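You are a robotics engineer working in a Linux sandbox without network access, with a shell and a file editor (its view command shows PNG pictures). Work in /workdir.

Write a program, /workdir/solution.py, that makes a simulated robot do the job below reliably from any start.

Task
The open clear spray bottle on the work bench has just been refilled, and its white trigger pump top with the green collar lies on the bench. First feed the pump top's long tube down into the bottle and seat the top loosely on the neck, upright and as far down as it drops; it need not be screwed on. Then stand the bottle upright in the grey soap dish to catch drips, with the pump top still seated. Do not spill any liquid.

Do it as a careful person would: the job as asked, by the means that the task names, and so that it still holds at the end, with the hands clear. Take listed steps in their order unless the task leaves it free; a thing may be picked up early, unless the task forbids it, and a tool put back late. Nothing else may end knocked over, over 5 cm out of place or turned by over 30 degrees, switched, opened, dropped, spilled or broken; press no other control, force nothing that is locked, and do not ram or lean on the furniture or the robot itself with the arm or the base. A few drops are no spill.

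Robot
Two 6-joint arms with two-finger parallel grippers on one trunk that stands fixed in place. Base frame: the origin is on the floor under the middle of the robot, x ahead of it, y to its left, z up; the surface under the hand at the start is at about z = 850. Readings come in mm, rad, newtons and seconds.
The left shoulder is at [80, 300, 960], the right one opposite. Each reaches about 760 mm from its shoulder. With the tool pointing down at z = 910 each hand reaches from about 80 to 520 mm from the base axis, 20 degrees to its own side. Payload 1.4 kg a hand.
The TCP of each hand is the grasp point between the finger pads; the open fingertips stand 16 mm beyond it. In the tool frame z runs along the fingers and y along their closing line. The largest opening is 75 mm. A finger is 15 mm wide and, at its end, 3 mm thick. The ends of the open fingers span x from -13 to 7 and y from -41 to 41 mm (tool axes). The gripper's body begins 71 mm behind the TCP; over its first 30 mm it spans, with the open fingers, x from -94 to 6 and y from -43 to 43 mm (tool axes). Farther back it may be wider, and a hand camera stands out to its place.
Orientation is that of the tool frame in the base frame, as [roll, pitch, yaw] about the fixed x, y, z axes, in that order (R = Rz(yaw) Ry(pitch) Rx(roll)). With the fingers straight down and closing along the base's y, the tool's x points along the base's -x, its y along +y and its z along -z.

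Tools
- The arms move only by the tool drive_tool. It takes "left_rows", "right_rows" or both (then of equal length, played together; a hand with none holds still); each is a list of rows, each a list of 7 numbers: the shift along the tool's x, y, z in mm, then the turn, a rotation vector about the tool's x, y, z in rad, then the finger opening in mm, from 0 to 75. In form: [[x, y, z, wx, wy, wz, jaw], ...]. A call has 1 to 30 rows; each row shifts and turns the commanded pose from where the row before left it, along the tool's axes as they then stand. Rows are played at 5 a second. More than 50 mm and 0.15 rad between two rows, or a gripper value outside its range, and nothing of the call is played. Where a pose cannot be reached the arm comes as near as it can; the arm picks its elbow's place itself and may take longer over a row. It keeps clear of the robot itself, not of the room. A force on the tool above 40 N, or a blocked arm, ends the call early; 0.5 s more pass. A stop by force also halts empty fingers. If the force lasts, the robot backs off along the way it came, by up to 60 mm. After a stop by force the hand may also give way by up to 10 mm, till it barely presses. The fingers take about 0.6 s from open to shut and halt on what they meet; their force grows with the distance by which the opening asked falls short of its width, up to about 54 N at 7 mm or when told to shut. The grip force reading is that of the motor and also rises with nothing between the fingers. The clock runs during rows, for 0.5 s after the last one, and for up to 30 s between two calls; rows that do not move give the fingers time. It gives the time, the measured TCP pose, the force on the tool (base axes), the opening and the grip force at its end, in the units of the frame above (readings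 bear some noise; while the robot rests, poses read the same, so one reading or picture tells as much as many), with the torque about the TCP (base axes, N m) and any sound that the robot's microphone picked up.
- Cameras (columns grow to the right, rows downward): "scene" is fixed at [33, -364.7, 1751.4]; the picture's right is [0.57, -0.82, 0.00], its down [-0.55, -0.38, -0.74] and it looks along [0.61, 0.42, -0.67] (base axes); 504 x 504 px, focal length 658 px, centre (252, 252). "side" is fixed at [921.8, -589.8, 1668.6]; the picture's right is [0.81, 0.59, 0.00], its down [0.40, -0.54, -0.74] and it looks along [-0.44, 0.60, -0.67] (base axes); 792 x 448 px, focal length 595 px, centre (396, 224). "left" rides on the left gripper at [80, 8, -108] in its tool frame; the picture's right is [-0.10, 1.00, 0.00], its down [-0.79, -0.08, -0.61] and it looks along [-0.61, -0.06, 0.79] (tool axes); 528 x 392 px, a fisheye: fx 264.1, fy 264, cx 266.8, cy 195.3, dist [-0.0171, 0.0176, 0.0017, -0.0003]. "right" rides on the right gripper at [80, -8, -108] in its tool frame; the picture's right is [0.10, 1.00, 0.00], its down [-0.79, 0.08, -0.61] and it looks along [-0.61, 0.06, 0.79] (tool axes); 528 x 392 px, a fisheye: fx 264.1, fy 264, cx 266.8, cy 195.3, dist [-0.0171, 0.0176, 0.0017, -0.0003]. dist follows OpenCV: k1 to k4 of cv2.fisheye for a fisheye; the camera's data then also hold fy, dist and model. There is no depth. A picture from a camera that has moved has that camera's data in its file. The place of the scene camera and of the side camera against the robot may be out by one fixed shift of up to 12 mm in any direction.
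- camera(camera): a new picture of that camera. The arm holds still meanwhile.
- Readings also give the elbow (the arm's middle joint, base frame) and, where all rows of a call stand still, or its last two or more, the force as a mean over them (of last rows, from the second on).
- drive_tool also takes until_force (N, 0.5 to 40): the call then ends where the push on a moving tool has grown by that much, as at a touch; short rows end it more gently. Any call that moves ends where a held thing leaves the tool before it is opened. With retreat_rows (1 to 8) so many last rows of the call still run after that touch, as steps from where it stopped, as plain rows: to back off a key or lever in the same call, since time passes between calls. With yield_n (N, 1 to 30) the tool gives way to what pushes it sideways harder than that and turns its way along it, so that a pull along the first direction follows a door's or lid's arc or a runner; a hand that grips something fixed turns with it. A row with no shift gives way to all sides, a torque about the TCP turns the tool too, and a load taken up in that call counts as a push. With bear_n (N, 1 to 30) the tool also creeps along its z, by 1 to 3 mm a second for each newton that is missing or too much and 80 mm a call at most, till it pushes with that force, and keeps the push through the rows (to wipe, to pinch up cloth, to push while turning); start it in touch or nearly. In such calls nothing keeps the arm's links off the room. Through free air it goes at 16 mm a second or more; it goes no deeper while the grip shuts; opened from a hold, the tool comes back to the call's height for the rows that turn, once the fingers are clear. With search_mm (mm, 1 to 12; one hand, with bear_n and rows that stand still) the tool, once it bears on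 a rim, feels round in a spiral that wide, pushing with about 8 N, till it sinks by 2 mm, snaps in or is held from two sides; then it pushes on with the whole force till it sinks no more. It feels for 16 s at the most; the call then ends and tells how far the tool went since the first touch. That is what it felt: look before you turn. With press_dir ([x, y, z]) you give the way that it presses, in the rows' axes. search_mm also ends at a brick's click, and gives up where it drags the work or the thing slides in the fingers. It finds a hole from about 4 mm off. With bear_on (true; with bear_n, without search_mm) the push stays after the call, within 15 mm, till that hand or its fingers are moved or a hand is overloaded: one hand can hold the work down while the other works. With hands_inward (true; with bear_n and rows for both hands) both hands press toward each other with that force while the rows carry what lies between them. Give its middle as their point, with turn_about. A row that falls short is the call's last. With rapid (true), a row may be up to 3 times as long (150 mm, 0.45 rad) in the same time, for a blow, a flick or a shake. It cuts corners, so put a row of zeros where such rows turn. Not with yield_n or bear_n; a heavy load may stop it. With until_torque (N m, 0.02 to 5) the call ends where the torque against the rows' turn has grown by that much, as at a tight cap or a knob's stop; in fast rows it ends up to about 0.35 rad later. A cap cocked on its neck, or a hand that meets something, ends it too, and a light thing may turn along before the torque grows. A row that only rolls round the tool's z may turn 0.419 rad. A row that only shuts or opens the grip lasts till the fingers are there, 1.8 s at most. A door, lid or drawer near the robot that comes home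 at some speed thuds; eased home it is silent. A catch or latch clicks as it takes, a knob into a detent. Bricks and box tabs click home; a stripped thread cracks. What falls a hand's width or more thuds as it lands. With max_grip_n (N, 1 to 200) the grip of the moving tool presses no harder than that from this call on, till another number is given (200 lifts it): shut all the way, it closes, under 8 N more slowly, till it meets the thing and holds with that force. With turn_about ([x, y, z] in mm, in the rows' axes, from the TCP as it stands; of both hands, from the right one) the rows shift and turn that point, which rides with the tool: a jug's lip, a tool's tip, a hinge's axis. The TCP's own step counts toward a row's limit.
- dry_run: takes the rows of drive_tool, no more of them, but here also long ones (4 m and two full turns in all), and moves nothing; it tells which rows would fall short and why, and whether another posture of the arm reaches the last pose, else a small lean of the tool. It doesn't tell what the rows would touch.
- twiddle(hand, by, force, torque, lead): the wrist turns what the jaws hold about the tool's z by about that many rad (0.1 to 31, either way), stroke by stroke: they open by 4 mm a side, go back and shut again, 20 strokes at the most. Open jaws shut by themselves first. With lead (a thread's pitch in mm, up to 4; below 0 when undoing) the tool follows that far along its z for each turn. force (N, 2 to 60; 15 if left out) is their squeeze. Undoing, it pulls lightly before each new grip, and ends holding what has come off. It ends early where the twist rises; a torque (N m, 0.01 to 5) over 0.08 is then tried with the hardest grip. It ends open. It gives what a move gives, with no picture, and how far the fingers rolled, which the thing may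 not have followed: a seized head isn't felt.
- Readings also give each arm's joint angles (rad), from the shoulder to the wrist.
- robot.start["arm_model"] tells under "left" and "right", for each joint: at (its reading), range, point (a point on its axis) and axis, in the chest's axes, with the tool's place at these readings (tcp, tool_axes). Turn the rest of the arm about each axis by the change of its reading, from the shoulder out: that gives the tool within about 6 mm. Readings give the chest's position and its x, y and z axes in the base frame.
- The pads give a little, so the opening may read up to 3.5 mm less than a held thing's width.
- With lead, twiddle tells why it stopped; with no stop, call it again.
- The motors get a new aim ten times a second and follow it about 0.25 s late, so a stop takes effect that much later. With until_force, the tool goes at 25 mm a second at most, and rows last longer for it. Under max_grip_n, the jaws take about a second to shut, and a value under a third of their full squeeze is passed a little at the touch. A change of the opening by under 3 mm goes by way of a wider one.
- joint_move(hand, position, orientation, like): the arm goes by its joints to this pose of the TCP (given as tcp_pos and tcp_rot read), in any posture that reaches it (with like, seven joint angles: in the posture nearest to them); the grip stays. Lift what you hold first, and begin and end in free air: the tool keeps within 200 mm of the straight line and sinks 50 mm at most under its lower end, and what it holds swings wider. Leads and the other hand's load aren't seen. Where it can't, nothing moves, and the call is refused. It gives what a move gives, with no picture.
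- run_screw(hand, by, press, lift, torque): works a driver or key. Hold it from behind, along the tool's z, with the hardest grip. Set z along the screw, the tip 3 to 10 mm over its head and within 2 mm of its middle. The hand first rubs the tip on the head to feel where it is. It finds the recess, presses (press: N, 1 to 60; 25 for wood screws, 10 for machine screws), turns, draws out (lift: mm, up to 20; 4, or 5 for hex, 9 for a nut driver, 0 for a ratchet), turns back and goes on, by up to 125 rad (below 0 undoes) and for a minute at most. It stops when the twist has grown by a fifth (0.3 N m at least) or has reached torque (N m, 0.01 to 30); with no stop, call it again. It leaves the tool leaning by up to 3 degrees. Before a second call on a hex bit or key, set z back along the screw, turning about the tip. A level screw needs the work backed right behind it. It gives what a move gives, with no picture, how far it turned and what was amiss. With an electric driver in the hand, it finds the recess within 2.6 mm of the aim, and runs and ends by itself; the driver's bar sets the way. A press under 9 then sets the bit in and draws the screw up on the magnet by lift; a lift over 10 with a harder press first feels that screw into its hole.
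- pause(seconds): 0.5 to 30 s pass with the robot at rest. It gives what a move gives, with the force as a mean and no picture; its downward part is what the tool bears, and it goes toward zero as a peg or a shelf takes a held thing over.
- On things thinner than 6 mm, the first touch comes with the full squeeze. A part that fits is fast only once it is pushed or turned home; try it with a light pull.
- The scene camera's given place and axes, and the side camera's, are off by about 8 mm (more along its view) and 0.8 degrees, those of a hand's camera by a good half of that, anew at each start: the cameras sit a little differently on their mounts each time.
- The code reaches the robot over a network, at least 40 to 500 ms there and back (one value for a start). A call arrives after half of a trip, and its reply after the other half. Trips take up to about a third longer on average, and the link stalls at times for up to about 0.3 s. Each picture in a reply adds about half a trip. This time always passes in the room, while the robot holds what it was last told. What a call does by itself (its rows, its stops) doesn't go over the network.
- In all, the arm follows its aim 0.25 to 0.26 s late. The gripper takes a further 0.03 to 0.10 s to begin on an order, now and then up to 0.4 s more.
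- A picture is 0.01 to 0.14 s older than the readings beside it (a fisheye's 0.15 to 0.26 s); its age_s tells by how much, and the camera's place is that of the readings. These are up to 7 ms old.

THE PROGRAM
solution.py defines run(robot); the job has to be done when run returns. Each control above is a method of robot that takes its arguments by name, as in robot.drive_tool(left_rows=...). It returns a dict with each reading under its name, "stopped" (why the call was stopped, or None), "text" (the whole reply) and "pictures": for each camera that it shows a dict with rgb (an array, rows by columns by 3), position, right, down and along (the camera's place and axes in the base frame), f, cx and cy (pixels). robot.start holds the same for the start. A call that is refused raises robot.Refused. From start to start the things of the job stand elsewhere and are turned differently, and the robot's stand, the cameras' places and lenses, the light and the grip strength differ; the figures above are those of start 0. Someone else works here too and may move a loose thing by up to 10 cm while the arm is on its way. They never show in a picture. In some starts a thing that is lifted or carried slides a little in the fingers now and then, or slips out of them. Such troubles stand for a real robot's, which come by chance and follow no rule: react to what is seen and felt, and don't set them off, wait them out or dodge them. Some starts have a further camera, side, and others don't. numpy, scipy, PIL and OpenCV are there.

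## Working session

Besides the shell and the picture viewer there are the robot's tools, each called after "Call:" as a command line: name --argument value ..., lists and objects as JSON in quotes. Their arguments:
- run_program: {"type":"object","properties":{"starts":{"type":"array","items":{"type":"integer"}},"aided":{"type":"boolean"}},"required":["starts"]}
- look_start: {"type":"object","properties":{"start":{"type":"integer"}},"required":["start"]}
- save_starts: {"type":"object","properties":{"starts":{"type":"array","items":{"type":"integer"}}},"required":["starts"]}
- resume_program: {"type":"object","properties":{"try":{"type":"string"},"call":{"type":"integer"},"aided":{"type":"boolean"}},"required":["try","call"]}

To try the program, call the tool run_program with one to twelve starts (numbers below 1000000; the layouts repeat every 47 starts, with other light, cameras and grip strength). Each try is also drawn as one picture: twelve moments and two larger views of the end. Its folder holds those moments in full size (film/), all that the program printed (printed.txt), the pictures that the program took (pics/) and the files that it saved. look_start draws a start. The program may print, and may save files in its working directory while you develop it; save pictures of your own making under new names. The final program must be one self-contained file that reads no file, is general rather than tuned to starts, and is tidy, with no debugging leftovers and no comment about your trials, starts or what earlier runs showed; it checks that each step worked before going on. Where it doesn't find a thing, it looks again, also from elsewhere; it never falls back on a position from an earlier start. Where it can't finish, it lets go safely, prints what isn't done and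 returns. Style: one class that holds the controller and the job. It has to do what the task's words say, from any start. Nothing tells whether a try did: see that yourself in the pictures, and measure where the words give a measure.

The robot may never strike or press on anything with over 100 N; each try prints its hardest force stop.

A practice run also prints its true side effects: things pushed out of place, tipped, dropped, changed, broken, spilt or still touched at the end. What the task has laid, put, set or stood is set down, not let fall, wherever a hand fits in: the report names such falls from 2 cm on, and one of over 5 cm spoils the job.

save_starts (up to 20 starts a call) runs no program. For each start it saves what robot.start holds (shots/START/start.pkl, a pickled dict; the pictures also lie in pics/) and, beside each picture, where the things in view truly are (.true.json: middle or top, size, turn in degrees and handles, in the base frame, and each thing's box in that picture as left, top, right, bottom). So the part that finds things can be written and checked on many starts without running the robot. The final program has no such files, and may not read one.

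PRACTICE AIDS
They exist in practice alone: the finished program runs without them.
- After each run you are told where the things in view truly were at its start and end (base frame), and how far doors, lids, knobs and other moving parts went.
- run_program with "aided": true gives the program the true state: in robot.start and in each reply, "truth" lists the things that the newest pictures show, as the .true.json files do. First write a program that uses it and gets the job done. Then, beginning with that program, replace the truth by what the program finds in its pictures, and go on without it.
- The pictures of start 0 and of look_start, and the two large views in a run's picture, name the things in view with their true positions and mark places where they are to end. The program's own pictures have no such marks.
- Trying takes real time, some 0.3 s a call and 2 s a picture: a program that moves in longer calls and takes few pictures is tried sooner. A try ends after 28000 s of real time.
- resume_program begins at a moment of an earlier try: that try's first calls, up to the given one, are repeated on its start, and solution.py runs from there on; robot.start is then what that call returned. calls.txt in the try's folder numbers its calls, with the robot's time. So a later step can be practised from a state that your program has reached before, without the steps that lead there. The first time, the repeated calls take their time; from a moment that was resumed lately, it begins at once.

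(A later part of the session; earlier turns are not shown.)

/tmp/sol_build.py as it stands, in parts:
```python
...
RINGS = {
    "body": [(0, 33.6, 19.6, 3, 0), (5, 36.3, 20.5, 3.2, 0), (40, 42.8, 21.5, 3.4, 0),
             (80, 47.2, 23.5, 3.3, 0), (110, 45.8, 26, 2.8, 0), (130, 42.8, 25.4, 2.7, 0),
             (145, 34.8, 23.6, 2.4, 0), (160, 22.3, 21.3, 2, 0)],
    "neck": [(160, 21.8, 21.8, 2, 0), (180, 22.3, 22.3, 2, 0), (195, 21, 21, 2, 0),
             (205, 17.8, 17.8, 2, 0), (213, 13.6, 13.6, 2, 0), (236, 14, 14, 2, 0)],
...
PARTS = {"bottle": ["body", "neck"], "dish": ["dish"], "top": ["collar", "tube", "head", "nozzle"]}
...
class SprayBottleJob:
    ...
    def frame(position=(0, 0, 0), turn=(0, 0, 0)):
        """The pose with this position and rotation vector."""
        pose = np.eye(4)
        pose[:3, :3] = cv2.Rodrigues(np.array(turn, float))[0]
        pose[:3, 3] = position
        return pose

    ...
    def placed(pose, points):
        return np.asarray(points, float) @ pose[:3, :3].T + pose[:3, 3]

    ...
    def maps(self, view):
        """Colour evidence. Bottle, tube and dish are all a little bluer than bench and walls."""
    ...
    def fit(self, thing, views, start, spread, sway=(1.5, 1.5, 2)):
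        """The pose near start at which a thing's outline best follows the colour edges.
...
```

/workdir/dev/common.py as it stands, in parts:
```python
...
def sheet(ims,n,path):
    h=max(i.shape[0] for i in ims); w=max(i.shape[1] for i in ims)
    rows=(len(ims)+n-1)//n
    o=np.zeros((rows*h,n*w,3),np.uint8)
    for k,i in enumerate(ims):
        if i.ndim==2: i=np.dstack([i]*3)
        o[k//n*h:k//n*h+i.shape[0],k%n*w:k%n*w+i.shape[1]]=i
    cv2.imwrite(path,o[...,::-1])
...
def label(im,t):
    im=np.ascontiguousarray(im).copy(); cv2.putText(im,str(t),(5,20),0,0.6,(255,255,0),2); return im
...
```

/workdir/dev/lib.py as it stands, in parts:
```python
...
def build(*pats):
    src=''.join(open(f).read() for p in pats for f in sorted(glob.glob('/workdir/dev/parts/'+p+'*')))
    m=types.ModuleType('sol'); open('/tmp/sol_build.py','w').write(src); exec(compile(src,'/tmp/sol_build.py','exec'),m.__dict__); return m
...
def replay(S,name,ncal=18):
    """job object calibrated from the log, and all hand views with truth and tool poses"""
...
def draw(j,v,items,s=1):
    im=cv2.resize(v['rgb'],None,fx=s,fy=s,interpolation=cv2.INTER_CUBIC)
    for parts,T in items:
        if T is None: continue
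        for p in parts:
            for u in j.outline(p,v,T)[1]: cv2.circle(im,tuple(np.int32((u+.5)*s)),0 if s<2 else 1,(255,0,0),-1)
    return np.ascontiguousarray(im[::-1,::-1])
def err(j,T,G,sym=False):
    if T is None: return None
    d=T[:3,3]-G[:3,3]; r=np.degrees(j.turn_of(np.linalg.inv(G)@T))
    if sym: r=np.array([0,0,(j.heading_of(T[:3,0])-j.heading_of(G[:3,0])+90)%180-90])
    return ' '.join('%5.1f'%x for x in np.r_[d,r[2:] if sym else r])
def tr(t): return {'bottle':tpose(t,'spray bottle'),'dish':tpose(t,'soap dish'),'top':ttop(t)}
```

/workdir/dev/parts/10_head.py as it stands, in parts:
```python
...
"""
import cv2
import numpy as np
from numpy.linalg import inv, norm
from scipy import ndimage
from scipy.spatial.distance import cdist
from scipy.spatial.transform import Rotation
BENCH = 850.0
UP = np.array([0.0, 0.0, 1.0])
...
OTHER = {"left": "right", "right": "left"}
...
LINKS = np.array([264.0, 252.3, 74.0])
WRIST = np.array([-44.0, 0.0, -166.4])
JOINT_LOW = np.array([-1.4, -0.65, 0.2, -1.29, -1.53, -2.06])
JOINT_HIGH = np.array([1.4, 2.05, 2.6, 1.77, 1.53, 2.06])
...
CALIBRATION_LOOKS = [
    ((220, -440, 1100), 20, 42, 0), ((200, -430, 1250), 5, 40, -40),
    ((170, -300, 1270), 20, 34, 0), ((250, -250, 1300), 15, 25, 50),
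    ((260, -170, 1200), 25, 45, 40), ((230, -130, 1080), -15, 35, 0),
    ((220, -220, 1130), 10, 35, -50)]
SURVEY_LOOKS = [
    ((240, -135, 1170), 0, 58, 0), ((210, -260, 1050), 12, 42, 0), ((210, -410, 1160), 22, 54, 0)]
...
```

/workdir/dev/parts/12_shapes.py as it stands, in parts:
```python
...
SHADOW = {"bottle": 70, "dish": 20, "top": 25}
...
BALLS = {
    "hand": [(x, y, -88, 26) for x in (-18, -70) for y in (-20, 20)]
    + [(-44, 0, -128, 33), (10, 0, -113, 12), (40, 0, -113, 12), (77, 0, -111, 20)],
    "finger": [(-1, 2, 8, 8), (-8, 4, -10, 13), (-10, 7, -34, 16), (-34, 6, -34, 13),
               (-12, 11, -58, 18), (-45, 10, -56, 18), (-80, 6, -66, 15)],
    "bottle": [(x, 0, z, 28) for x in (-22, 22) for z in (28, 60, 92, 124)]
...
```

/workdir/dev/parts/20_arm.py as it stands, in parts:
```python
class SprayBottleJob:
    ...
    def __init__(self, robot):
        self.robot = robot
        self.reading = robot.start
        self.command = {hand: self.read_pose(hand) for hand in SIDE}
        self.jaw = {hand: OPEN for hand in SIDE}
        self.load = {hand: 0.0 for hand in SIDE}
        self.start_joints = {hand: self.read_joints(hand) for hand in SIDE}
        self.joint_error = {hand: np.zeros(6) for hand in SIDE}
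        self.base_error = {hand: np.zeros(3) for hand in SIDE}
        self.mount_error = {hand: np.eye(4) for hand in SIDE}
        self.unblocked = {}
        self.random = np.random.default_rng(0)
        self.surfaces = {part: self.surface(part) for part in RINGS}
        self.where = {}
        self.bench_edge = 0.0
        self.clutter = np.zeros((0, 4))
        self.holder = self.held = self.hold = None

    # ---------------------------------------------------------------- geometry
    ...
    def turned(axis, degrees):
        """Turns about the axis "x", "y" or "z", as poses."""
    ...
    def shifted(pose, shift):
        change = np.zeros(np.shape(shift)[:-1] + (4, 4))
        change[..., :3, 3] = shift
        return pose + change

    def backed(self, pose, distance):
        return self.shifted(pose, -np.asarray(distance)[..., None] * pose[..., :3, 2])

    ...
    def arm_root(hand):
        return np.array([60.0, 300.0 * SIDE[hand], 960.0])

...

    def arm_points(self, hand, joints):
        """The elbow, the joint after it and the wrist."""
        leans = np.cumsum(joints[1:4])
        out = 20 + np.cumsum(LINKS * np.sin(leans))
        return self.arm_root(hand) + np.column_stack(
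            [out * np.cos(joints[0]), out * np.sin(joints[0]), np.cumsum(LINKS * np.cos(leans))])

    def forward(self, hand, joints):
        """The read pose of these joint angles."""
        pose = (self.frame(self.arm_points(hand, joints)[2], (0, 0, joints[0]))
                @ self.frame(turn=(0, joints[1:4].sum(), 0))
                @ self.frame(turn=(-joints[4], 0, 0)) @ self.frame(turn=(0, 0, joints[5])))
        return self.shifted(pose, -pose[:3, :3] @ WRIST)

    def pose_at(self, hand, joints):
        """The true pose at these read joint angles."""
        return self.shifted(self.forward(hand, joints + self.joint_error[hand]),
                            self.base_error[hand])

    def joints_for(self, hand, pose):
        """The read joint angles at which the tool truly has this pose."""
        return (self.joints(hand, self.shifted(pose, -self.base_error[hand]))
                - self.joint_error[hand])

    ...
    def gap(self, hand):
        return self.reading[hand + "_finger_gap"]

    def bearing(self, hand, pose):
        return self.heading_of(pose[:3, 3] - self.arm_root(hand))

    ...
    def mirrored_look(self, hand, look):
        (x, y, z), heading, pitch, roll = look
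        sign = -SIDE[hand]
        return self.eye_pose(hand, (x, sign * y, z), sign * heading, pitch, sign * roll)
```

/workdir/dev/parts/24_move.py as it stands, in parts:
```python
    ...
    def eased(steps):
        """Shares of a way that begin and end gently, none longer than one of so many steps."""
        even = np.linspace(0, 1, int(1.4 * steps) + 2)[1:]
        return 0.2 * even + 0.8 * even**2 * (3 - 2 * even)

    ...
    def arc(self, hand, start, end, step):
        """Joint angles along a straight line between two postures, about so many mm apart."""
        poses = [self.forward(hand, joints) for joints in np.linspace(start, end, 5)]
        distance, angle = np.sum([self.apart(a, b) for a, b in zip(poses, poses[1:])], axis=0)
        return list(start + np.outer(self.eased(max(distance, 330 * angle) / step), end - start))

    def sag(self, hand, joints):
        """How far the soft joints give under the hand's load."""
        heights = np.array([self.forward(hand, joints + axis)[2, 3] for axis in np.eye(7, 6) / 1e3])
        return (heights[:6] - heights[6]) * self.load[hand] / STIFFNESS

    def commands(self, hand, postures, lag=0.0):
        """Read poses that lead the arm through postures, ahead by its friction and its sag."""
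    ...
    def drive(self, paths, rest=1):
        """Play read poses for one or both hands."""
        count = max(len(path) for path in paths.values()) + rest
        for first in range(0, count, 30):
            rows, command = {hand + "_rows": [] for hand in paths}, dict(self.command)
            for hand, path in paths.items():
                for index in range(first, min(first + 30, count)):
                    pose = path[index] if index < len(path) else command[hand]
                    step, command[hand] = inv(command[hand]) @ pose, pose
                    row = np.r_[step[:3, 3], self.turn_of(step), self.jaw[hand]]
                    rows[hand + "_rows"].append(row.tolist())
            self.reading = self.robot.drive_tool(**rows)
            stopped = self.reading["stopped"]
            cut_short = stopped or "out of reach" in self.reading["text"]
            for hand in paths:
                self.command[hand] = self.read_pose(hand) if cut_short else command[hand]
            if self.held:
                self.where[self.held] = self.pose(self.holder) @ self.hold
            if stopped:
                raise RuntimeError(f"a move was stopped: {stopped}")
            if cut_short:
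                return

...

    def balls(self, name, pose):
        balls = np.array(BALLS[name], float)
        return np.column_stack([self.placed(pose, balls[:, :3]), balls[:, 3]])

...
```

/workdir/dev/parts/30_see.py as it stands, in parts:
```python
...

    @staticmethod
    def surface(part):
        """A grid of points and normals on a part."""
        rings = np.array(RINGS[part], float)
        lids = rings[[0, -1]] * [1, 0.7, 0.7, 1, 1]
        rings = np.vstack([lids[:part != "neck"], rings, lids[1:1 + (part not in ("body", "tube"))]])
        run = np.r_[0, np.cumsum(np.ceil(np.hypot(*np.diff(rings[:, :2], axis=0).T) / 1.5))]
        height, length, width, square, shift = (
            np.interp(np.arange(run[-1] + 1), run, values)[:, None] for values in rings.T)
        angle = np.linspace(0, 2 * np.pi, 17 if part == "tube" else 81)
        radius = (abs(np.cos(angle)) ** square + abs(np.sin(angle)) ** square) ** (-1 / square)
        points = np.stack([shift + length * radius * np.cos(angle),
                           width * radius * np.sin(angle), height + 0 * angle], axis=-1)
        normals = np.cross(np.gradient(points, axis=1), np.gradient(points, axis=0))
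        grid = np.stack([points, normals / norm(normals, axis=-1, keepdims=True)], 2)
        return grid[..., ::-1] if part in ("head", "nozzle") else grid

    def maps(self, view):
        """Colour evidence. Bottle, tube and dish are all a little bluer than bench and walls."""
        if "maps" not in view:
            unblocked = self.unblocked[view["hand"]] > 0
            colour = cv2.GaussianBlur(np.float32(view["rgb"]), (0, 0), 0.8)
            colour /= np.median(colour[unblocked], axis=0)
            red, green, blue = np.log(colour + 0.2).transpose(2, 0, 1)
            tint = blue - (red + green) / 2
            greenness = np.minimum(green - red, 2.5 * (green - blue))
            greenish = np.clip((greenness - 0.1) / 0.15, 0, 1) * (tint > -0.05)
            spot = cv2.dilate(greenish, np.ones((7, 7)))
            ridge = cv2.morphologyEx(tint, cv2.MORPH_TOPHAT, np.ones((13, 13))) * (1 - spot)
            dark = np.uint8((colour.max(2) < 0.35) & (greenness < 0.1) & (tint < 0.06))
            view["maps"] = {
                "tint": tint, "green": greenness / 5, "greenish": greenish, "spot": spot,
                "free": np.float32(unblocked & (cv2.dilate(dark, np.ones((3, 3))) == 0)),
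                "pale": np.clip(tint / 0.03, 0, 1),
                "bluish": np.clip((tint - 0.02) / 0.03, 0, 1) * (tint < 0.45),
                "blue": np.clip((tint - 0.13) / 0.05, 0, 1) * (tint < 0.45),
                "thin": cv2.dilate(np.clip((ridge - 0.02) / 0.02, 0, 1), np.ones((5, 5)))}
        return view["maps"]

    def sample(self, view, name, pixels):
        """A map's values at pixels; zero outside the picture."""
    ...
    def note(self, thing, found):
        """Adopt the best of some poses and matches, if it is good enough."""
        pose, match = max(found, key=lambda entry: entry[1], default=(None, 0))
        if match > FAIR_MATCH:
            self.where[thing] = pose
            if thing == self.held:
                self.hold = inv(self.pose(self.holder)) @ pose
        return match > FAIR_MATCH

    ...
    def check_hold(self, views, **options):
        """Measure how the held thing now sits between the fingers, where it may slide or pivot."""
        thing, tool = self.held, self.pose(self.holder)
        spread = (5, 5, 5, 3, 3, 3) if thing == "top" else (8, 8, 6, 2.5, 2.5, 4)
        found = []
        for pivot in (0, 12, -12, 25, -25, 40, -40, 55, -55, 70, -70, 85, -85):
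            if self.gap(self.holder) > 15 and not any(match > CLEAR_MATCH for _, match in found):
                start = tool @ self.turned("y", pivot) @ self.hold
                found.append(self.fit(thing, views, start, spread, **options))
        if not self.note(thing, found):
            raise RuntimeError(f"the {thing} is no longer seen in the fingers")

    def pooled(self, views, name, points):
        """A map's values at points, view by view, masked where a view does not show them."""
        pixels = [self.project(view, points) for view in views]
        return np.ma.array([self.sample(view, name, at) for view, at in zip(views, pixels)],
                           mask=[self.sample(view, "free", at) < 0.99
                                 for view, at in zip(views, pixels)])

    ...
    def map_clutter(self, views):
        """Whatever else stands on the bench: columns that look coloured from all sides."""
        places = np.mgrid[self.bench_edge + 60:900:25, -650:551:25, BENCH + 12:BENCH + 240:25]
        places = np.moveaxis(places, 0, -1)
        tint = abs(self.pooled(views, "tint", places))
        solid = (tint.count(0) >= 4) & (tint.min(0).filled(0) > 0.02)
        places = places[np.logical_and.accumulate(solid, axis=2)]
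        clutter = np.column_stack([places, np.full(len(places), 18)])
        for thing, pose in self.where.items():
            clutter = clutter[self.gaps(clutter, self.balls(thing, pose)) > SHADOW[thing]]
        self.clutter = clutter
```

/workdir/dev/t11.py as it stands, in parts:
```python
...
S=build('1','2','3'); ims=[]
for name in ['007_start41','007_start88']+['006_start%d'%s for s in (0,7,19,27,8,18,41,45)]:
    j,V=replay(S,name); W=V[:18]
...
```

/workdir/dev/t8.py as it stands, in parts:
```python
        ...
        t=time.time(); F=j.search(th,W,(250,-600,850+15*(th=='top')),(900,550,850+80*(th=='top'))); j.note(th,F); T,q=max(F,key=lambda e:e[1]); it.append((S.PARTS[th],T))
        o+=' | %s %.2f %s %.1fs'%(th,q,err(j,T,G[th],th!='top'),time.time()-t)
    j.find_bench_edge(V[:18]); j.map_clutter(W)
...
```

View /workdir/dev/a.png

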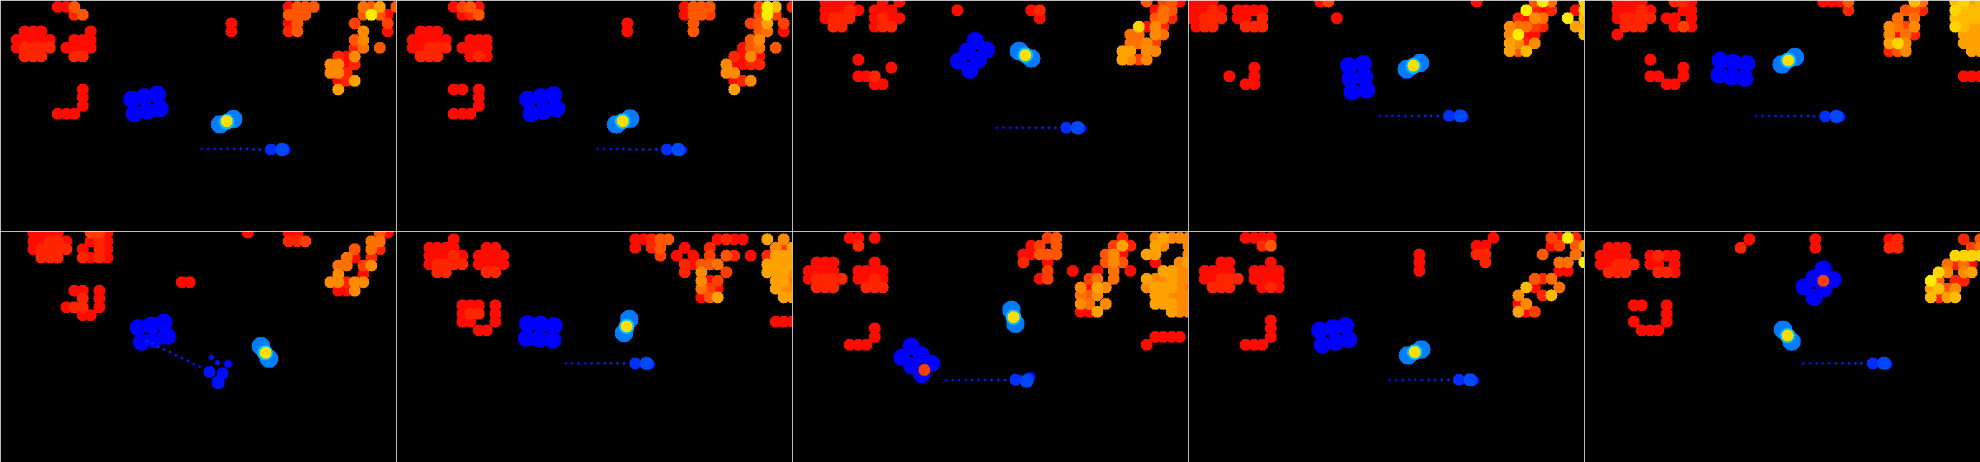

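```bash
cd /workdir/dev; python3 - <<'E'
import re
p='parts/20_arm.py'; s=open(p).read()
a=s.index('    def arm_points('); b=s.index('    def pose_at(')
s=s[:a]+'''    def arm_points(self, hand, joints):
        """The elbow, the joint after it and the wrist."""
        swing, leans = joints[..., :1], np.cumsum(joints[..., 1:4], -1)
        out, rise = 20 + np.cumsum(LINKS * np.sin(leans), -1), np.cumsum(LINKS * np.cos(leans), -1)
        return self.arm_root(hand) + np.stack([out * np.cos(swing), out * np.sin(swing), rise], -1)

    def forward(self, hand, joints):
        """The read pose of these joint angles."""
        swing, shoulder, elbow, bend, sway, roll = np.moveaxis(np.degrees(joints), -1, 0)
        axes = (self.turned("z", swing) @ self.turned("y", shoulder + elbow + bend)
                @ self.turned("x", -sway) @ self.turned("z", roll))
        wrist = self.arm_points(hand, joints)[..., 2, :]
        return self.shifted(axes, wrist - axes[..., :3, :3] @ WRIST)

'''+s[b:]
s=s.replace("        self.holder = self.held = self.hold = None\n","        self.holder = self.held = None\n        self.holds = {}\n        self.way_out = {}\n")
open(p,'w').write(s)

p='parts/24_move.py'; s=open(p).read()
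s=s.replace("poses = [self.forward(hand, joints) for joints in np.linspace(start, end, 5)]","poses = self.forward(hand, np.linspace(start, end, 5))")
s=s.replace("heights = np.array([self.forward(hand, joints + axis)[2, 3] for axis in np.eye(7, 6) / 1e3])","heights = self.forward(hand, joints + np.eye(7, 6) / 1000)[:, 2, 3]")
s=s.replace('''            if self.held:
                self.where[self.held] = self.pose(self.holder) @ self.hold
''','''            for thing, hold in self.holds.items():
                self.where[thing] = self.pose(self.holder) @ hold
''')
a=s.index('    def balls(')
s=s[:a]+'''    @staticmethod
    def balls(name, poses):
        balls = np.array(BALLS[name], float)
        moved = np.column_stack([balls[:, :3], np.ones(len(balls))]) @ np.swapaxes(poses, -1, -2)
        moved[..., 3] = balls[:, 3]
        return moved

    def arm_balls(self, hand, poses, opening=None):
        """Balls that cover the forearm and the hand; with no opening given, also what it holds."""
        forearm = FOREARM @ self.arm_points(hand, self.joints_for(hand, poses))
        balls = [np.insert(forearm, 3, 42, axis=-1), self.balls("hand", poses)]
        if opening is None and hand == self.holder:
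            balls += [self.balls(thing, poses @ hold) for thing, hold in self.holds.items()]
        for side in (1, -1):
            shift = side * (opening or self.gap(hand)) / 2
            finger = self.shifted(np.diag([1, side, 1, 1]), (0, shift, 0))
            balls.append(self.balls("finger", poses @ finger))
        return np.concatenate(balls, -2)

    def obstacles(self, without=()):
        """Balls for the clutter and for the loose things that are not held."""
        return np.vstack([self.clutter] + [self.balls(thing, pose) for thing, pose in self.where.items()
                                           if thing not in without and thing not in self.holds])

    def all_obstacles(self, hand):
        """The obstacles together with the other arm."""
        return np.vstack([self.obstacles(), self.arm_balls(OTHER[hand], self.pose(OTHER[hand]))])

    @staticmethod
    def gaps(balls, others):
        """For each ball, the space between it and the nearest of the others."""
        distances, nearest = KDTree(others[:, :3]).query(balls[..., :3], k=4)
        return (distances - others[nearest, 3]).min(-1) - balls[..., 3]

    def clearance(self, hand, poses, obstacles, opening=None):
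        """The arm's distance from the obstacles, and its height over the bench."""
        balls = self.arm_balls(hand, poses, opening)
        return self.gaps(balls, obstacles).min(-1), (balls[..., 2] - balls[..., 3]).min(-1) - BENCH

    def travel(self, hand, goal):
        """Go to a pose by the shortest way that keeps clear, over at most two stopovers."""
        start, obstacles = self.pose(hand), self.all_obstacles(hand)
        stops = [self.mirrored_look(hand, look) for look in SURVEY_LOOKS + CALIBRATION_LOOKS[:4]]
        for pose in (start, goal):
            inward = -self.turned("z", self.bearing(hand, pose))[:3, 0]
            stops += [self.backed(pose, 60)] + [
                self.shifted(pose, back * inward + rise * UP) for back, rise
                in ((0, 80), (0, 170), (40, 280), (70, 0), (70, 110), (150, 40), (150, 200))]
        joints = self.joints_for(hand, np.array([start, goal] + stops)).clip(JOINT_LOW, JOINT_HIGH)
        poses = self.pose_at(hand, joints)
        costs = cdist(joints, joints) * 100 + cdist(poses[:, :3, 3], poses[:, :3, 3]) + 30
        if hand == self.holder:
            costs += 3 * np.maximum(self.bench_edge + 90 - poses[:, 0, 3], 0)
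        between = range(2, len(joints))
        routes = sorted([(0, 1)] + [(0, a, 1) for a in between]
                        + [(0, a, b, 1) for a in between for b in between if a != b],
                        key=lambda route: costs[route[:-1], route[1:]].sum())
        room_at_ends = np.minimum(*self.clearance(hand, poses[:2], obstacles))

        @cache
        def leeway(a, b):
            postures = np.linspace(joints[a], joints[b], int(costs[a, b] / 20) + 3)
            room = np.minimum(*self.clearance(hand, self.pose_at(hand, postures), obstacles))
            wanted = (room_at_ends + 120 * cdist(postures, joints[:2]) - 5).min(1, initial=30)
            return (room - wanted).min()

        for shortfall in (0, 15):
            for route in routes:
                legs = list(zip(route, route[1:]))
                if all(leeway(a, b) > -shortfall for a, b in legs):
                    step = 36 if hand == self.holder else 47
                    postures = [self.arc(hand, joints[a], joints[b], step) for a, b in legs]
                    return self.drive({hand: self.commands(hand, np.vstack(postures))})
        raise RuntimeError(f"the {hand} arm has no clear way")
'''
s=s.replace("return list(start + np.outer(self.eased(max(distance, 330 * angle) / step), end - start))","return start + np.outer(self.eased(max(distance, 330 * angle) / step), end - start)")
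open(p,'w').write(s)

p='parts/10_head.py'; s=open(p).read()
s=s.replace('import cv2\n','from functools import cache\n\nimport cv2\n').replace('from scipy.spatial.distance','from scipy.spatial import KDTree\nfrom scipy.spatial.distance')
open(p,'w').write(s)
p='parts/12_shapes.py'; s=open(p).read()
s+='''FOREARM = np.vstack([np.linspace((1, 0, 0), (0, 1, 0), 6), (0, 0, 1)])
'''
open(p,'w').write(s)
p='parts/30_see.py'; s=open(p).read()
s=s.replace("self.hold = inv(self.pose(self.holder)) @ pose","self.holds[thing] = inv(self.pose(self.holder)) @ pose").replace('self.turned("y", pivot) @ self.hold','self.turned("y", pivot) @ self.holds[thing]')
a=s.index('        places = np.moveaxis(places, 0, -1)')
s=s[:a]+'''        balls = np.insert(np.moveaxis(places, 0, -1), 3, 18, axis=-1)
        tint = abs(self.pooled(views, "tint", balls[..., :3]))
        solid = (tint.count(0) >= 4) & (tint.min(0).filled(0) > 0.02)
        for thing, pose in self.where.items():
            solid &= self.gaps(balls, self.balls(thing, pose)) > SHADOW[thing]
        self.clutter = balls[np.logical_and.accumulate(solid, axis=2)]
'''
open(p,'w').write(s)
E
cat > t12.py <<'E'
from lib import *
S=build('1','2','3'); ims=[]
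j,V=replay(S,'007_start41')
print([(v['i'],v['hand'][0]) for v in V[18:]])
for v in V[18:]:
    if v['i'] in (39,43,46,53,54,60,61,73,74,79,80,161,162,165,166,169,173,178,179,182,183,191,192):
        ims.append(label(cv2.resize(v['rgb'][::-1,::-1],None,fx=.6,fy=.6),v['i']))
sheet(ims,5,'a.png')
E
python3 t12.py
```

```text
[(30, 'l'), (32, 'l'), (34, 'l'), (36, 'l'), (39, 'r'), (44, 'r'), (47, 'r'), (55, 'l'), (56, 'r'), (61, 'l'), (62, 'r'), (66, 'l'), (67, 'r'), (69, 'l'), (70, 'r'), (73, 'l'), (74, 'r'), (78, 'l'), (79, 'r'), (83, 'l'), (84, 'r'), (93, 'l'), (94, 'r'), (106, 'l'), (107, 'r'), (115, 'l'), (116, 'r'), (127, 'l'), (128, 'r'), (136, 'l'), (137, 'r'), (149, 'l'), (150, 'r'), (158, 'l'), (159, 'r'), (161, 'l'), (162, 'r'), (165, 'l'), (166, 'r'), (169, 'l'), (172, 'l'), (175, 'l'), (176, 'r'), (181, 'l'), (182, 'r'), (190, 'l'), (191, 'r')]
```

```bash
cd /workdir/dev; cat > t12.py <<'E'
from lib import *
S=build('1','2','3'); ims=[]
rng=np.random.default_rng(1)
for name in ('007_start41','007_start88'):
  j,V=replay(S,name); D={v['i']:v for v in V}
  if name[-2:]=='41': idx=[v['i'] for v in V]
  else: D={i:v for i,v in zip(idx,V)}
  for ids,things in [((30,32),['dish']),((34,36),['bottle']),((39,),['top']),((44,),['top']),((47,),['top']),((55,56),['top','bottle']),((61,62),['top','bottle']),((66,67),['top','bottle']),((69,70),['top','bottle']),((73,74),['top','bottle']),((78,79),['top','bottle']),((93,94),['top','bottle']),((165,166),['top','bottle']),((169,),['bottle']),((172,),['bottle']),((181,182),['bottle','dish']),((190,191),['bottle','dish'])]:
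    W=[D[i] for i in ids]; G=tr(W[-1]['t']); it=[]; o=str(ids)
    for th in things:
        st=j.shifted(G[th]@j.frame(turn=rng.normal(0,.02,3)*[th=='top',th=='top',1]),rng.normal(0,3,3)*[1,1,th=='top'])
        T,q=j.fit(th,W,st,(5,5,5,3,3,3) if th=='top' else (5,5,2,.5,.5,4)); it.append((S.PARTS[th],T)); o+=' | %s %.2f %s'%(th,q,err(j,T,G[th]))
    print(o)
    if name[-2:]=='41' and ids[0] in (39,47,61,69,78,165,169,181): ims+=[label(cv2.resize(draw(j,v,it),None,fx=.8,fy=.8,interpolation=3),v['i']) for v in W]
sheet(ims,4,'a.png')
E
python3 t12.py
```

```text
(30, 32) | dish 0.77   0.9  -3.0   2.9   0.2   0.1   0.1
(34, 36) | bottle 0.67  -0.1  -1.8   1.3  -0.5  -0.3  -0.2
(39,) | top 0.81  -1.2   0.3   0.9  -0.3   3.4   1.2
(44,) | top 0.78  -0.7   1.2   1.0   0.0  -0.2  -0.8
(47,) | top 0.77  -0.9   2.4   0.8  -0.4  -0.2  -0.7
(55, 56) | top 0.70   2.9  -1.4  -0.5   0.1  -0.2  -1.2 | bottle 0.41   1.4   0.3  -0.9   0.2  -0.0   0.2
(61, 62) | top 0.69   2.3  -0.3  -0.4   0.2  -0.1   0.3 | bottle 0.38  -0.3   5.9  -0.6   0.3  -0.0   0.3
(66, 67) | top 0.68   3.0  -1.8   0.4   0.1   0.3  -0.1 | bottle 0.42  -0.8   5.6  -1.6   0.3  -0.0  -1.2
(69, 70) | top 0.69   2.0  -0.1  -0.4   0.4  -0.1  -1.7 | bottle 0.44   1.8   3.4  -1.1   0.6  -0.1   0.2
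(73, 74) | top 0.59   1.6  -1.7  -0.7   0.1  -0.7  -1.1 | bottle 0.55   1.3   4.0   0.8   0.0   0.7  -0.3
(78, 79) | top 0.59   1.7  -1.2  -1.3   0.1   0.6  -1.8 | bottle 0.55   1.4   0.5   0.4   0.4   0.4  -1.3
(93, 94) | top 0.55   1.7  -1.5  -1.4   0.1   0.9  -1.9 | bottle 0.57   1.6   2.1  -1.1   0.6   0.5   0.3
(165, 166) | top 0.54   2.3  -1.4  -0.2   0.3  -0.4   0.2 | bottle 0.43   1.9  -0.7  -0.7   0.5  -0.1  -3.2
(169,) | bottle 0.51  -4.0   7.0   1.4  -0.0  -0.5   0.4
(172,) | bottle 0.54  -0.3   0.0   1.0   0.3  -0.1   1.4
(181, 182) | bottle 0.59  -1.4   3.5  -1.0   0.0  -0.3   0.3 | dish 0.62  -8.0   0.6  -2.6  -0.2  -0.1   0.8
(190, 191) | bottle 0.34  -3.2  -5.4   2.2   0.3  -0.1   1.1 | dish 0.51  -1.4   8.3   0.5  -0.1  -0.1   1.7
(30, 32) | dish 0.79   0.0  -2.3   2.0   0.2  -0.1  -0.1
(34, 36) | bottle 0.67   1.6  -5.9   1.7  -1.0  -0.2  -4.8
(39,) | top 0.80   0.1   1.2   2.2  -0.1   3.1   1.0
(44,) | top 0.79   2.0   1.6   0.6   0.1  -0.7  -0.8
(47,) | top 0.69   1.5   2.5   1.4   0.7  -2.3  -8.1
(55, 56) | top 0.64   3.4  -1.1  -0.6   0.5   0.1  -0.3 | bottle 0.38   3.3  -1.3   1.2   0.2  -0.1   2.0
(61, 62) | top 0.61   5.9  -3.5  -6.3   1.3 -11.4  -3.4 | bottle 0.37   1.4   0.6   0.2   0.3   0.1  -0.4
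(66, 67) | top 0.63   6.2  -2.7 -15.6   1.7  -8.1  -4.7 | bottle 0.36   2.0  -1.0   0.6   0.2   0.0  -0.9
(69, 70) | top 0.55   3.6  -1.4  -0.9   1.0  -0.7  -3.9 | bottle 0.39   2.1  -1.3   0.7   0.2   0.0  -1.8
(73, 74) | top 0.46   2.5  -1.8  -2.2   1.3  -2.4  -6.9 | bottle 0.43   3.1   0.3   0.4   0.3   0.5  -0.2
(78, 79) | top 0.43   2.5  -1.9  -2.6   0.2   0.7  -1.1 | bottle 0.53   2.6  -2.0  -0.3  -0.1  -0.0   4.2
(93, 94) | top 0.36   4.2  -0.6  -0.8   0.8  -0.7  -4.4 | bottle 0.48   2.8   0.7   1.9  -0.3   0.1  -1.0
(165, 166) | top 0.47   3.4  -0.8  -1.5   0.1  -0.4  -1.6 | bottle 0.64   4.4   1.6   0.7   0.7   0.8  -1.3
(169,) | bottle 0.49  -2.6   3.9   2.1  -0.4  -0.5   4.3
(172,) | bottle 0.55   2.8  -0.8   2.2   0.4   0.3   1.4
(181, 182) | bottle 0.56   1.4   3.4  -2.7   0.8  -0.1   2.2 | dish 0.67  -2.8  -0.8  -0.8   0.1   0.2  -3.0
(190, 191) | bottle 0.61  -3.1   3.7  -0.3  -0.5  -0.4   0.2 | dish 0.64  -5.3  -3.0  -1.0  -0.0   0.0   0.9
```

View /workdir/dev/a.png

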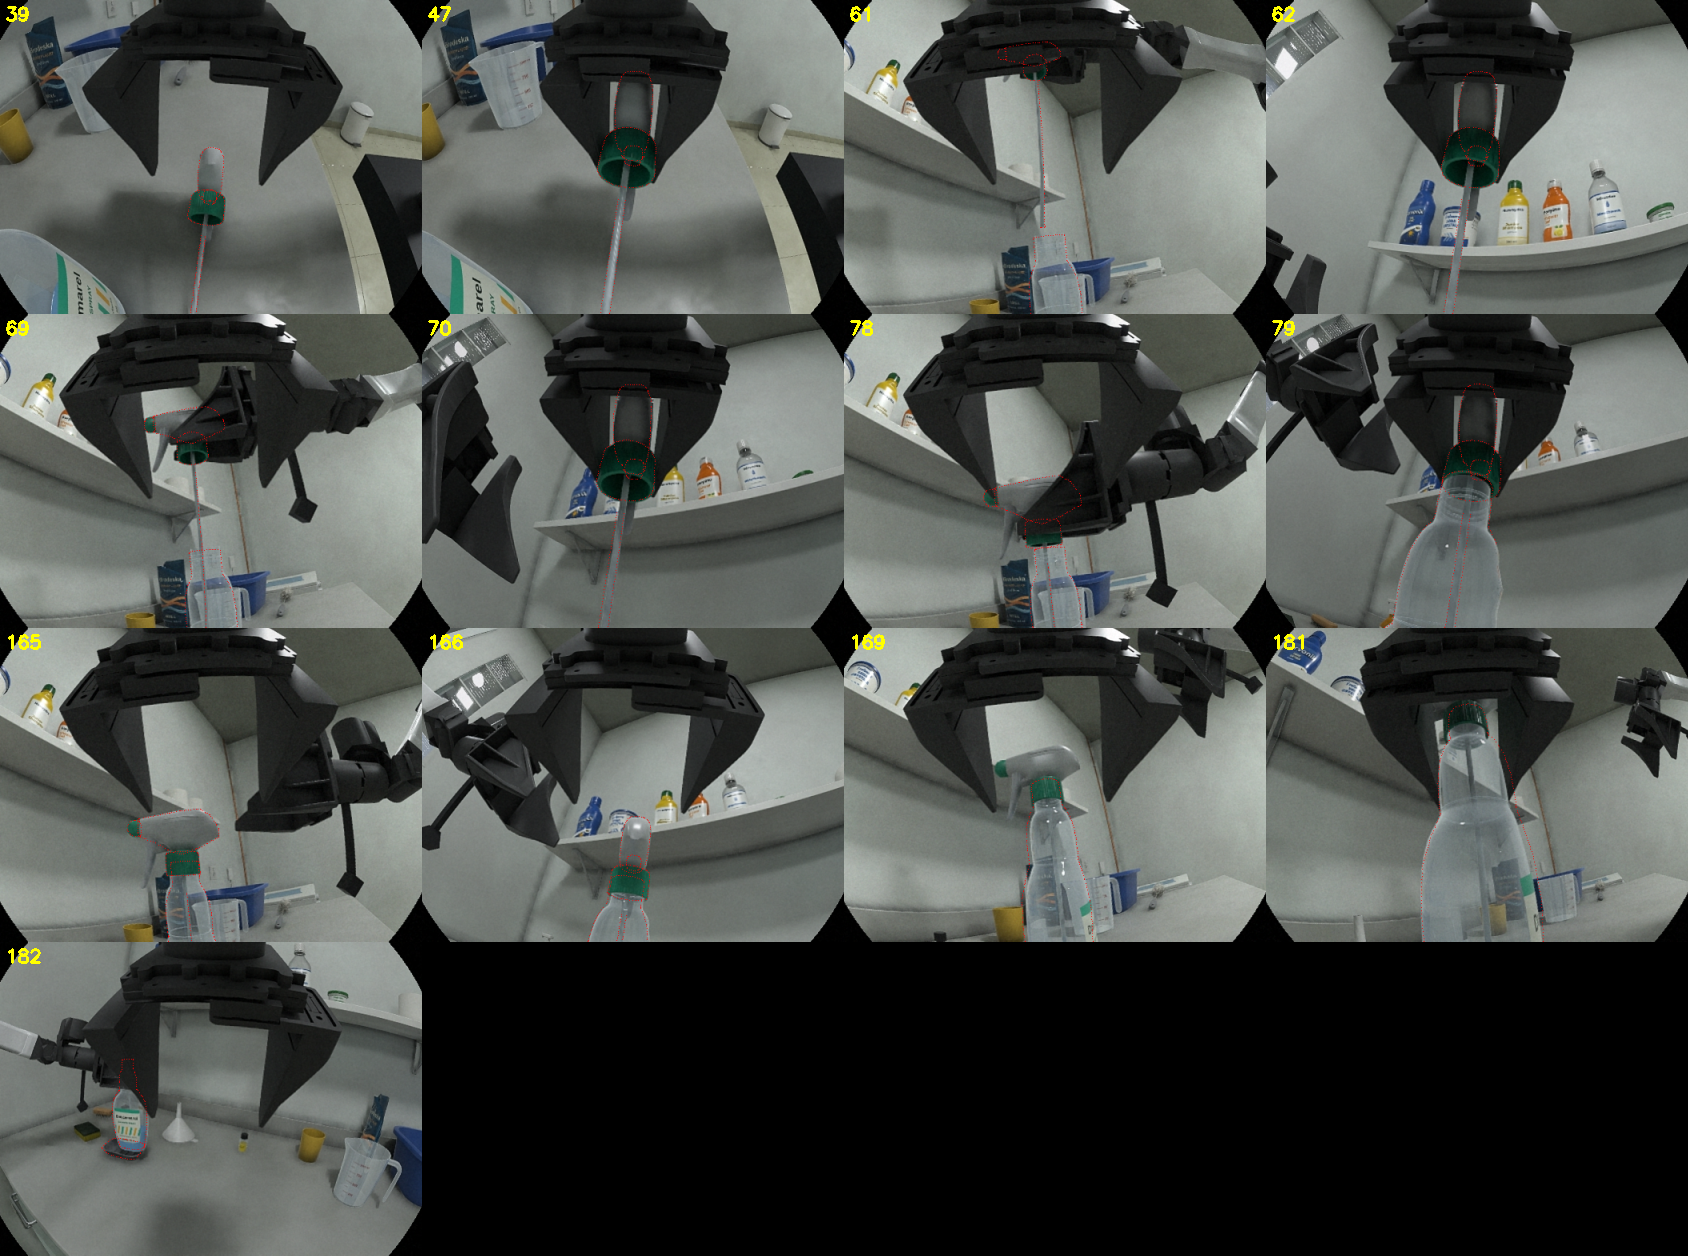

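```bash
cd /workdir/dev; cat > t13.py <<'E'
from lib import *
S=build('1','2','3'); ims=[]
j,V=replay(S,'007_start41'); idx=[v['i'] for v in V]
j,V=replay(S,'007_start88'); D=dict(zip(idx,V))
for ids in ((61,62),(78,79)):
    W=[D[i] for i in ids]; G=tr(W[-1]['t']); T,q=j.fit('top',W,G['top'],(5,5,5,3,3,3)); print(q,err(j,T,G['top']),[list(v['fresh']) for v in W])
    print((np.linalg.inv(W[1]['tools']['right'])@G['top'])[:3],(np.linalg.inv(W[1]['tools']['right'])@T)[:3])
    for v in W:
        m=j.maps(v); c=lambda a:a[:,160:380]
        ims+=[cv2.resize(c(draw(j,v,[(S.PARTS['top'],T)])),None,fx=1.5,fy=1.5),cv2.resize(c(np.uint8(np.clip(100+m['tint']*900,0,255)*(.4+.6*m['free']))[::-1,::-1]),None,fx=1.5,fy=1.5)]
sheet(ims,4,'a.png')
E
python3 t13.py
```

```text
0.3795647642775019   7.8  -1.0  -2.6  -1.7   3.9   0.2 [['spray head', 'spray bottle', 'soap dish', 'trigger', 'shower gel bottle', 'vial cap', 'junior shampoo bottle', 'mouthwash bottle', 'funnel', 'oil vial', 'shower gel bottle flip lid', 'middle bench drawer'], ['spray head', 'spray bottle', 'soap dish', 'trigger', 'shower gel bottle', 'vial cap', 'junior shampoo bottle', 'mouthwash bottle', 'funnel', 'oil vial', 'shower gel bottle flip lid', 'middle bench drawer']]
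[[  0.59  -0.01  -0.81  -3.91]
 [  0.02   1.     0.01   5.37]
 [  0.81  -0.02   0.59 -10.87]] [[ 0.64  0.01 -0.77  1.08]
 [ 0.02  1.    0.04  0.83]
 [ 0.77 -0.04  0.64 -6.15]]
0.4287944361567497   2.6  -1.8  -2.6   0.3   0.7  -1.2 [['spray head', 'spray bottle', 'soap dish', 'trigger', 'spray nozzle', 'vial cap', 'oil vial', 'funnel', 'middle bench drawer', 'measuring jug'], ['spray head', 'spray bottle', 'soap dish', 'trigger', 'spray nozzle', 'vial cap', 'oil vial', 'funnel', 'middle bench drawer', 'measuring jug']]
[[  0.41  -0.01  -0.91   0.93]
 [  0.02   1.    -0.     2.82]
 [  0.91  -0.01   0.41 -12.74]] [[  0.42  -0.    -0.91   3.87]
 [ -0.01   1.    -0.01   0.04]
 [  0.91   0.01   0.42 -12.48]]
```

View /workdir/dev/a.png

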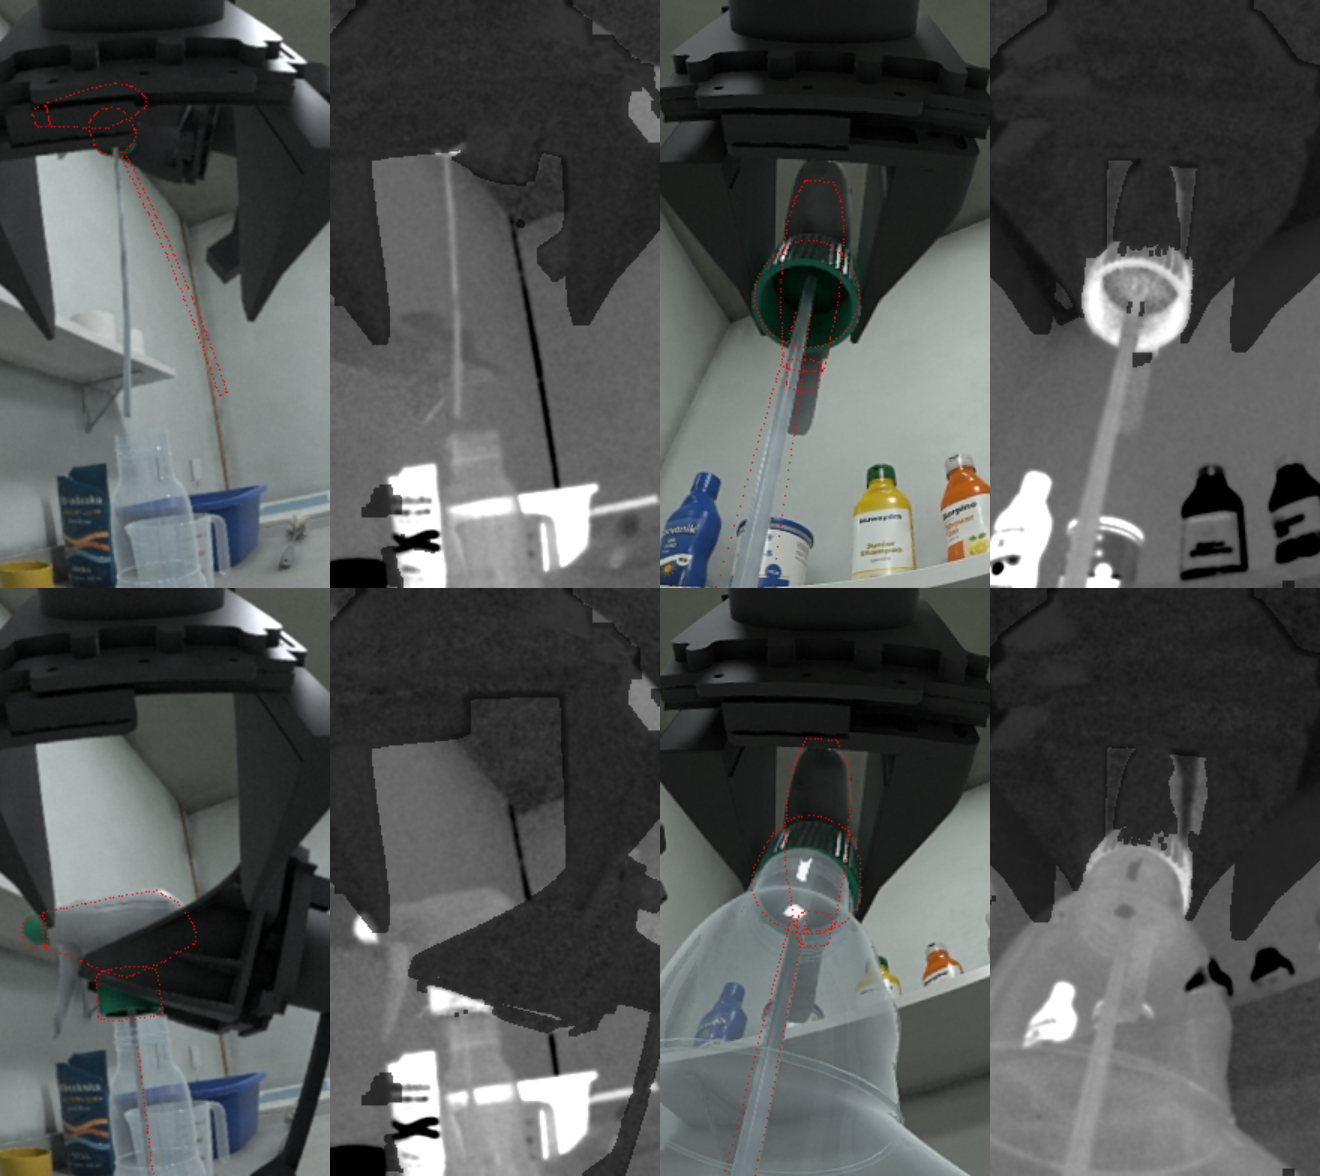

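```bash
cd /workdir/dev; cat > t14.py <<'E'
from lib import *
S=build('1','2','3'); ims=[]
S.RINGS['mouth']=[(205,17.8,17.8,2,0),(213,13.6,13.6,2,0),(236,14,14,2,0)]
S.PARTS.update(mouth=['mouth'],neck=['neck'],collar=['collar'],ct=['collar','tube'])
rng=np.random.default_rng(1)
j,V=replay(S,'007_start41'); idx=[v['i'] for v in V]
for name in ('007_start41','007_start88'):
  j,V=replay(S,name); D=dict(zip(idx,V)); j.surfaces['mouth']=j.surfaces['mouth'][5:]
  for k,who in enumerate(('watcher','own')):
    R={}
    for i in (73,78,83,93,106,115,127,136,149,158):
        v=D[i+k]; G=tr(v['t']); b=v['t']['spray bottle']
        if b['tilt']>0: continue
        s=G['bottle'][:3,3]-v['pose'][:3,3]; s[2]=0; s/=np.linalg.norm(s); l=np.cross(S.UP,s)
        for th,g in (('top','top'),('collar','top'),('bottle','bottle'),('neck','bottle'),('mouth','bottle')):
            st=j.shifted(G[g],rng.normal(0,2,3)*[1,1,.5])
            T,q=j.fit(th,[v],st,(3,3,3,.5,.5,2),sway=(0,0,0)); P=[0,0,-11 if g=='top' else 238]
            e=j.placed(T,P)-j.placed(G[g],P); R.setdefault(th,[]).append((e@l,e@s,e[2],q))
    for th,r in R.items(): r=np.array(r); print(name[-2:],who,'%7s'%th,'lat',r[:,0].round(1),'depth %.1f+-%.1f z %.1f+-%.1f q %.2f min %.2f'%(r[:,1].mean(),r[:,1].std(),r[:,2].mean(),r[:,2].std(),r[:,3].mean(),r[:,3].min()))
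E
python3 t14.py
```

```text
41 watcher     top lat [0.7 0.9 3.2 1.3 2.8] depth 4.3+-1.7 z 1.0+-0.5 q 0.50 min 0.47
41 watcher  collar lat [0.3 0.5 0.4 0.8 0.9] depth -0.2+-1.3 z 1.0+-0.6 q 0.77 min 0.72
41 watcher  bottle lat [1.5 1.6 1.2 1.4 1.5] depth -3.0+-1.8 z -3.1+-2.8 q 0.47 min 0.41
41 watcher    neck lat [ 1.5 -5.7  1.   1.3  1.5] depth -1.4+-1.7 z -3.0+-2.9 q 0.50 min 0.45
41 watcher   mouth lat [0.6 0.9 0.4 0.2 0.1] depth 0.4+-2.2 z -2.9+-3.0 q 0.57 min 0.50
41 own     top lat [-1.4 -1.5 -2.7 -0.9 -2.3] depth 0.5+-0.6 z -2.6+-0.7 q 0.58 min 0.55
41 own  collar lat [-1.5 -1.5 -2.8 -0.7 -2.4] depth 0.3+-0.5 z -2.9+-0.7 q 0.70 min 0.65
41 own  bottle lat [-0.7 -1.4 -2.5 -0.9 -3.4] depth -0.4+-2.4 z 0.5+-0.9 q 0.62 min 0.59
41 own    neck lat [-0.7 -1.4 -2.5 -0.8  0.2] depth 0.2+-3.4 z 0.3+-1.0 q 0.63 min 0.60
41 own   mouth lat [-0.7 -1.6 -2.3 -1.   0.2] depth -0.2+-3.5 z -0.2+-1.8 q 0.57 min 0.52
88 watcher     top lat [1.2 0.5 1.4 0.7 0.9 1.4 1.2 1.7 1.3] depth 3.7+-1.1 z 0.3+-0.6 q 0.42 min 0.36
88 watcher  collar lat [0.9 0.1 8.1 0.2 0.  0.8 0.2 1.1 1.8] depth 0.1+-2.3 z 1.4+-1.1 q 0.66 min 0.50
88 watcher  bottle lat [1.7 0.6 1.6 3.2 0.9 2.  3.1 1.3 3.9] depth -1.0+-2.8 z 0.9+-4.6 q 0.37 min 0.30
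88 watcher    neck lat [1.2 1.3 4.2 1.  2.  2.2 2.1 1.3 3.5] depth -1.3+-1.5 z 1.6+-4.3 q 0.44 min 0.37
88 watcher   mouth lat [ 0.1 -0.2 -0.5 -0.2 -0.5 -0.3 -0.1 -0.4  1.3] depth 3.2+-2.3 z 1.4+-1.6 q 0.47 min 0.41
88 own     top lat [-3.9 -3.4 -3.9 -2.3 -2.3 -3.9 -3.5 -3.6 -3.6] depth 2.6+-0.5 z -4.6+-0.7 q 0.36 min 0.28
88 own  collar lat [-3.4 -3.4 -3.6 -1.9 -2.2 -3.8 -3.5 -2.  -3.7] depth 1.4+-1.2 z -4.3+-1.1 q 0.38 min 0.13
88 own  bottle lat [-3.7 -3.6 -4.2 -2.3 -2.7 -3.4 -4.4 -3.4 -5. ] depth 2.1+-0.6 z -1.3+-0.5 q 0.51 min 0.46
88 own    neck lat [-3.7 -3.9 -4.3 -2.  -2.5 -3.7 -4.1 -5.9 -5.3] depth 1.3+-1.5 z -1.4+-1.0 q 0.44 min 0.39
88 own   mouth lat [-3.8 -4.1 -4.1 -2.7 -2.9 -2.9 -4.9 -2.4 -1.2] depth -1.8+-3.2 z 0.8+-2.6 q 0.53 min 0.29
```

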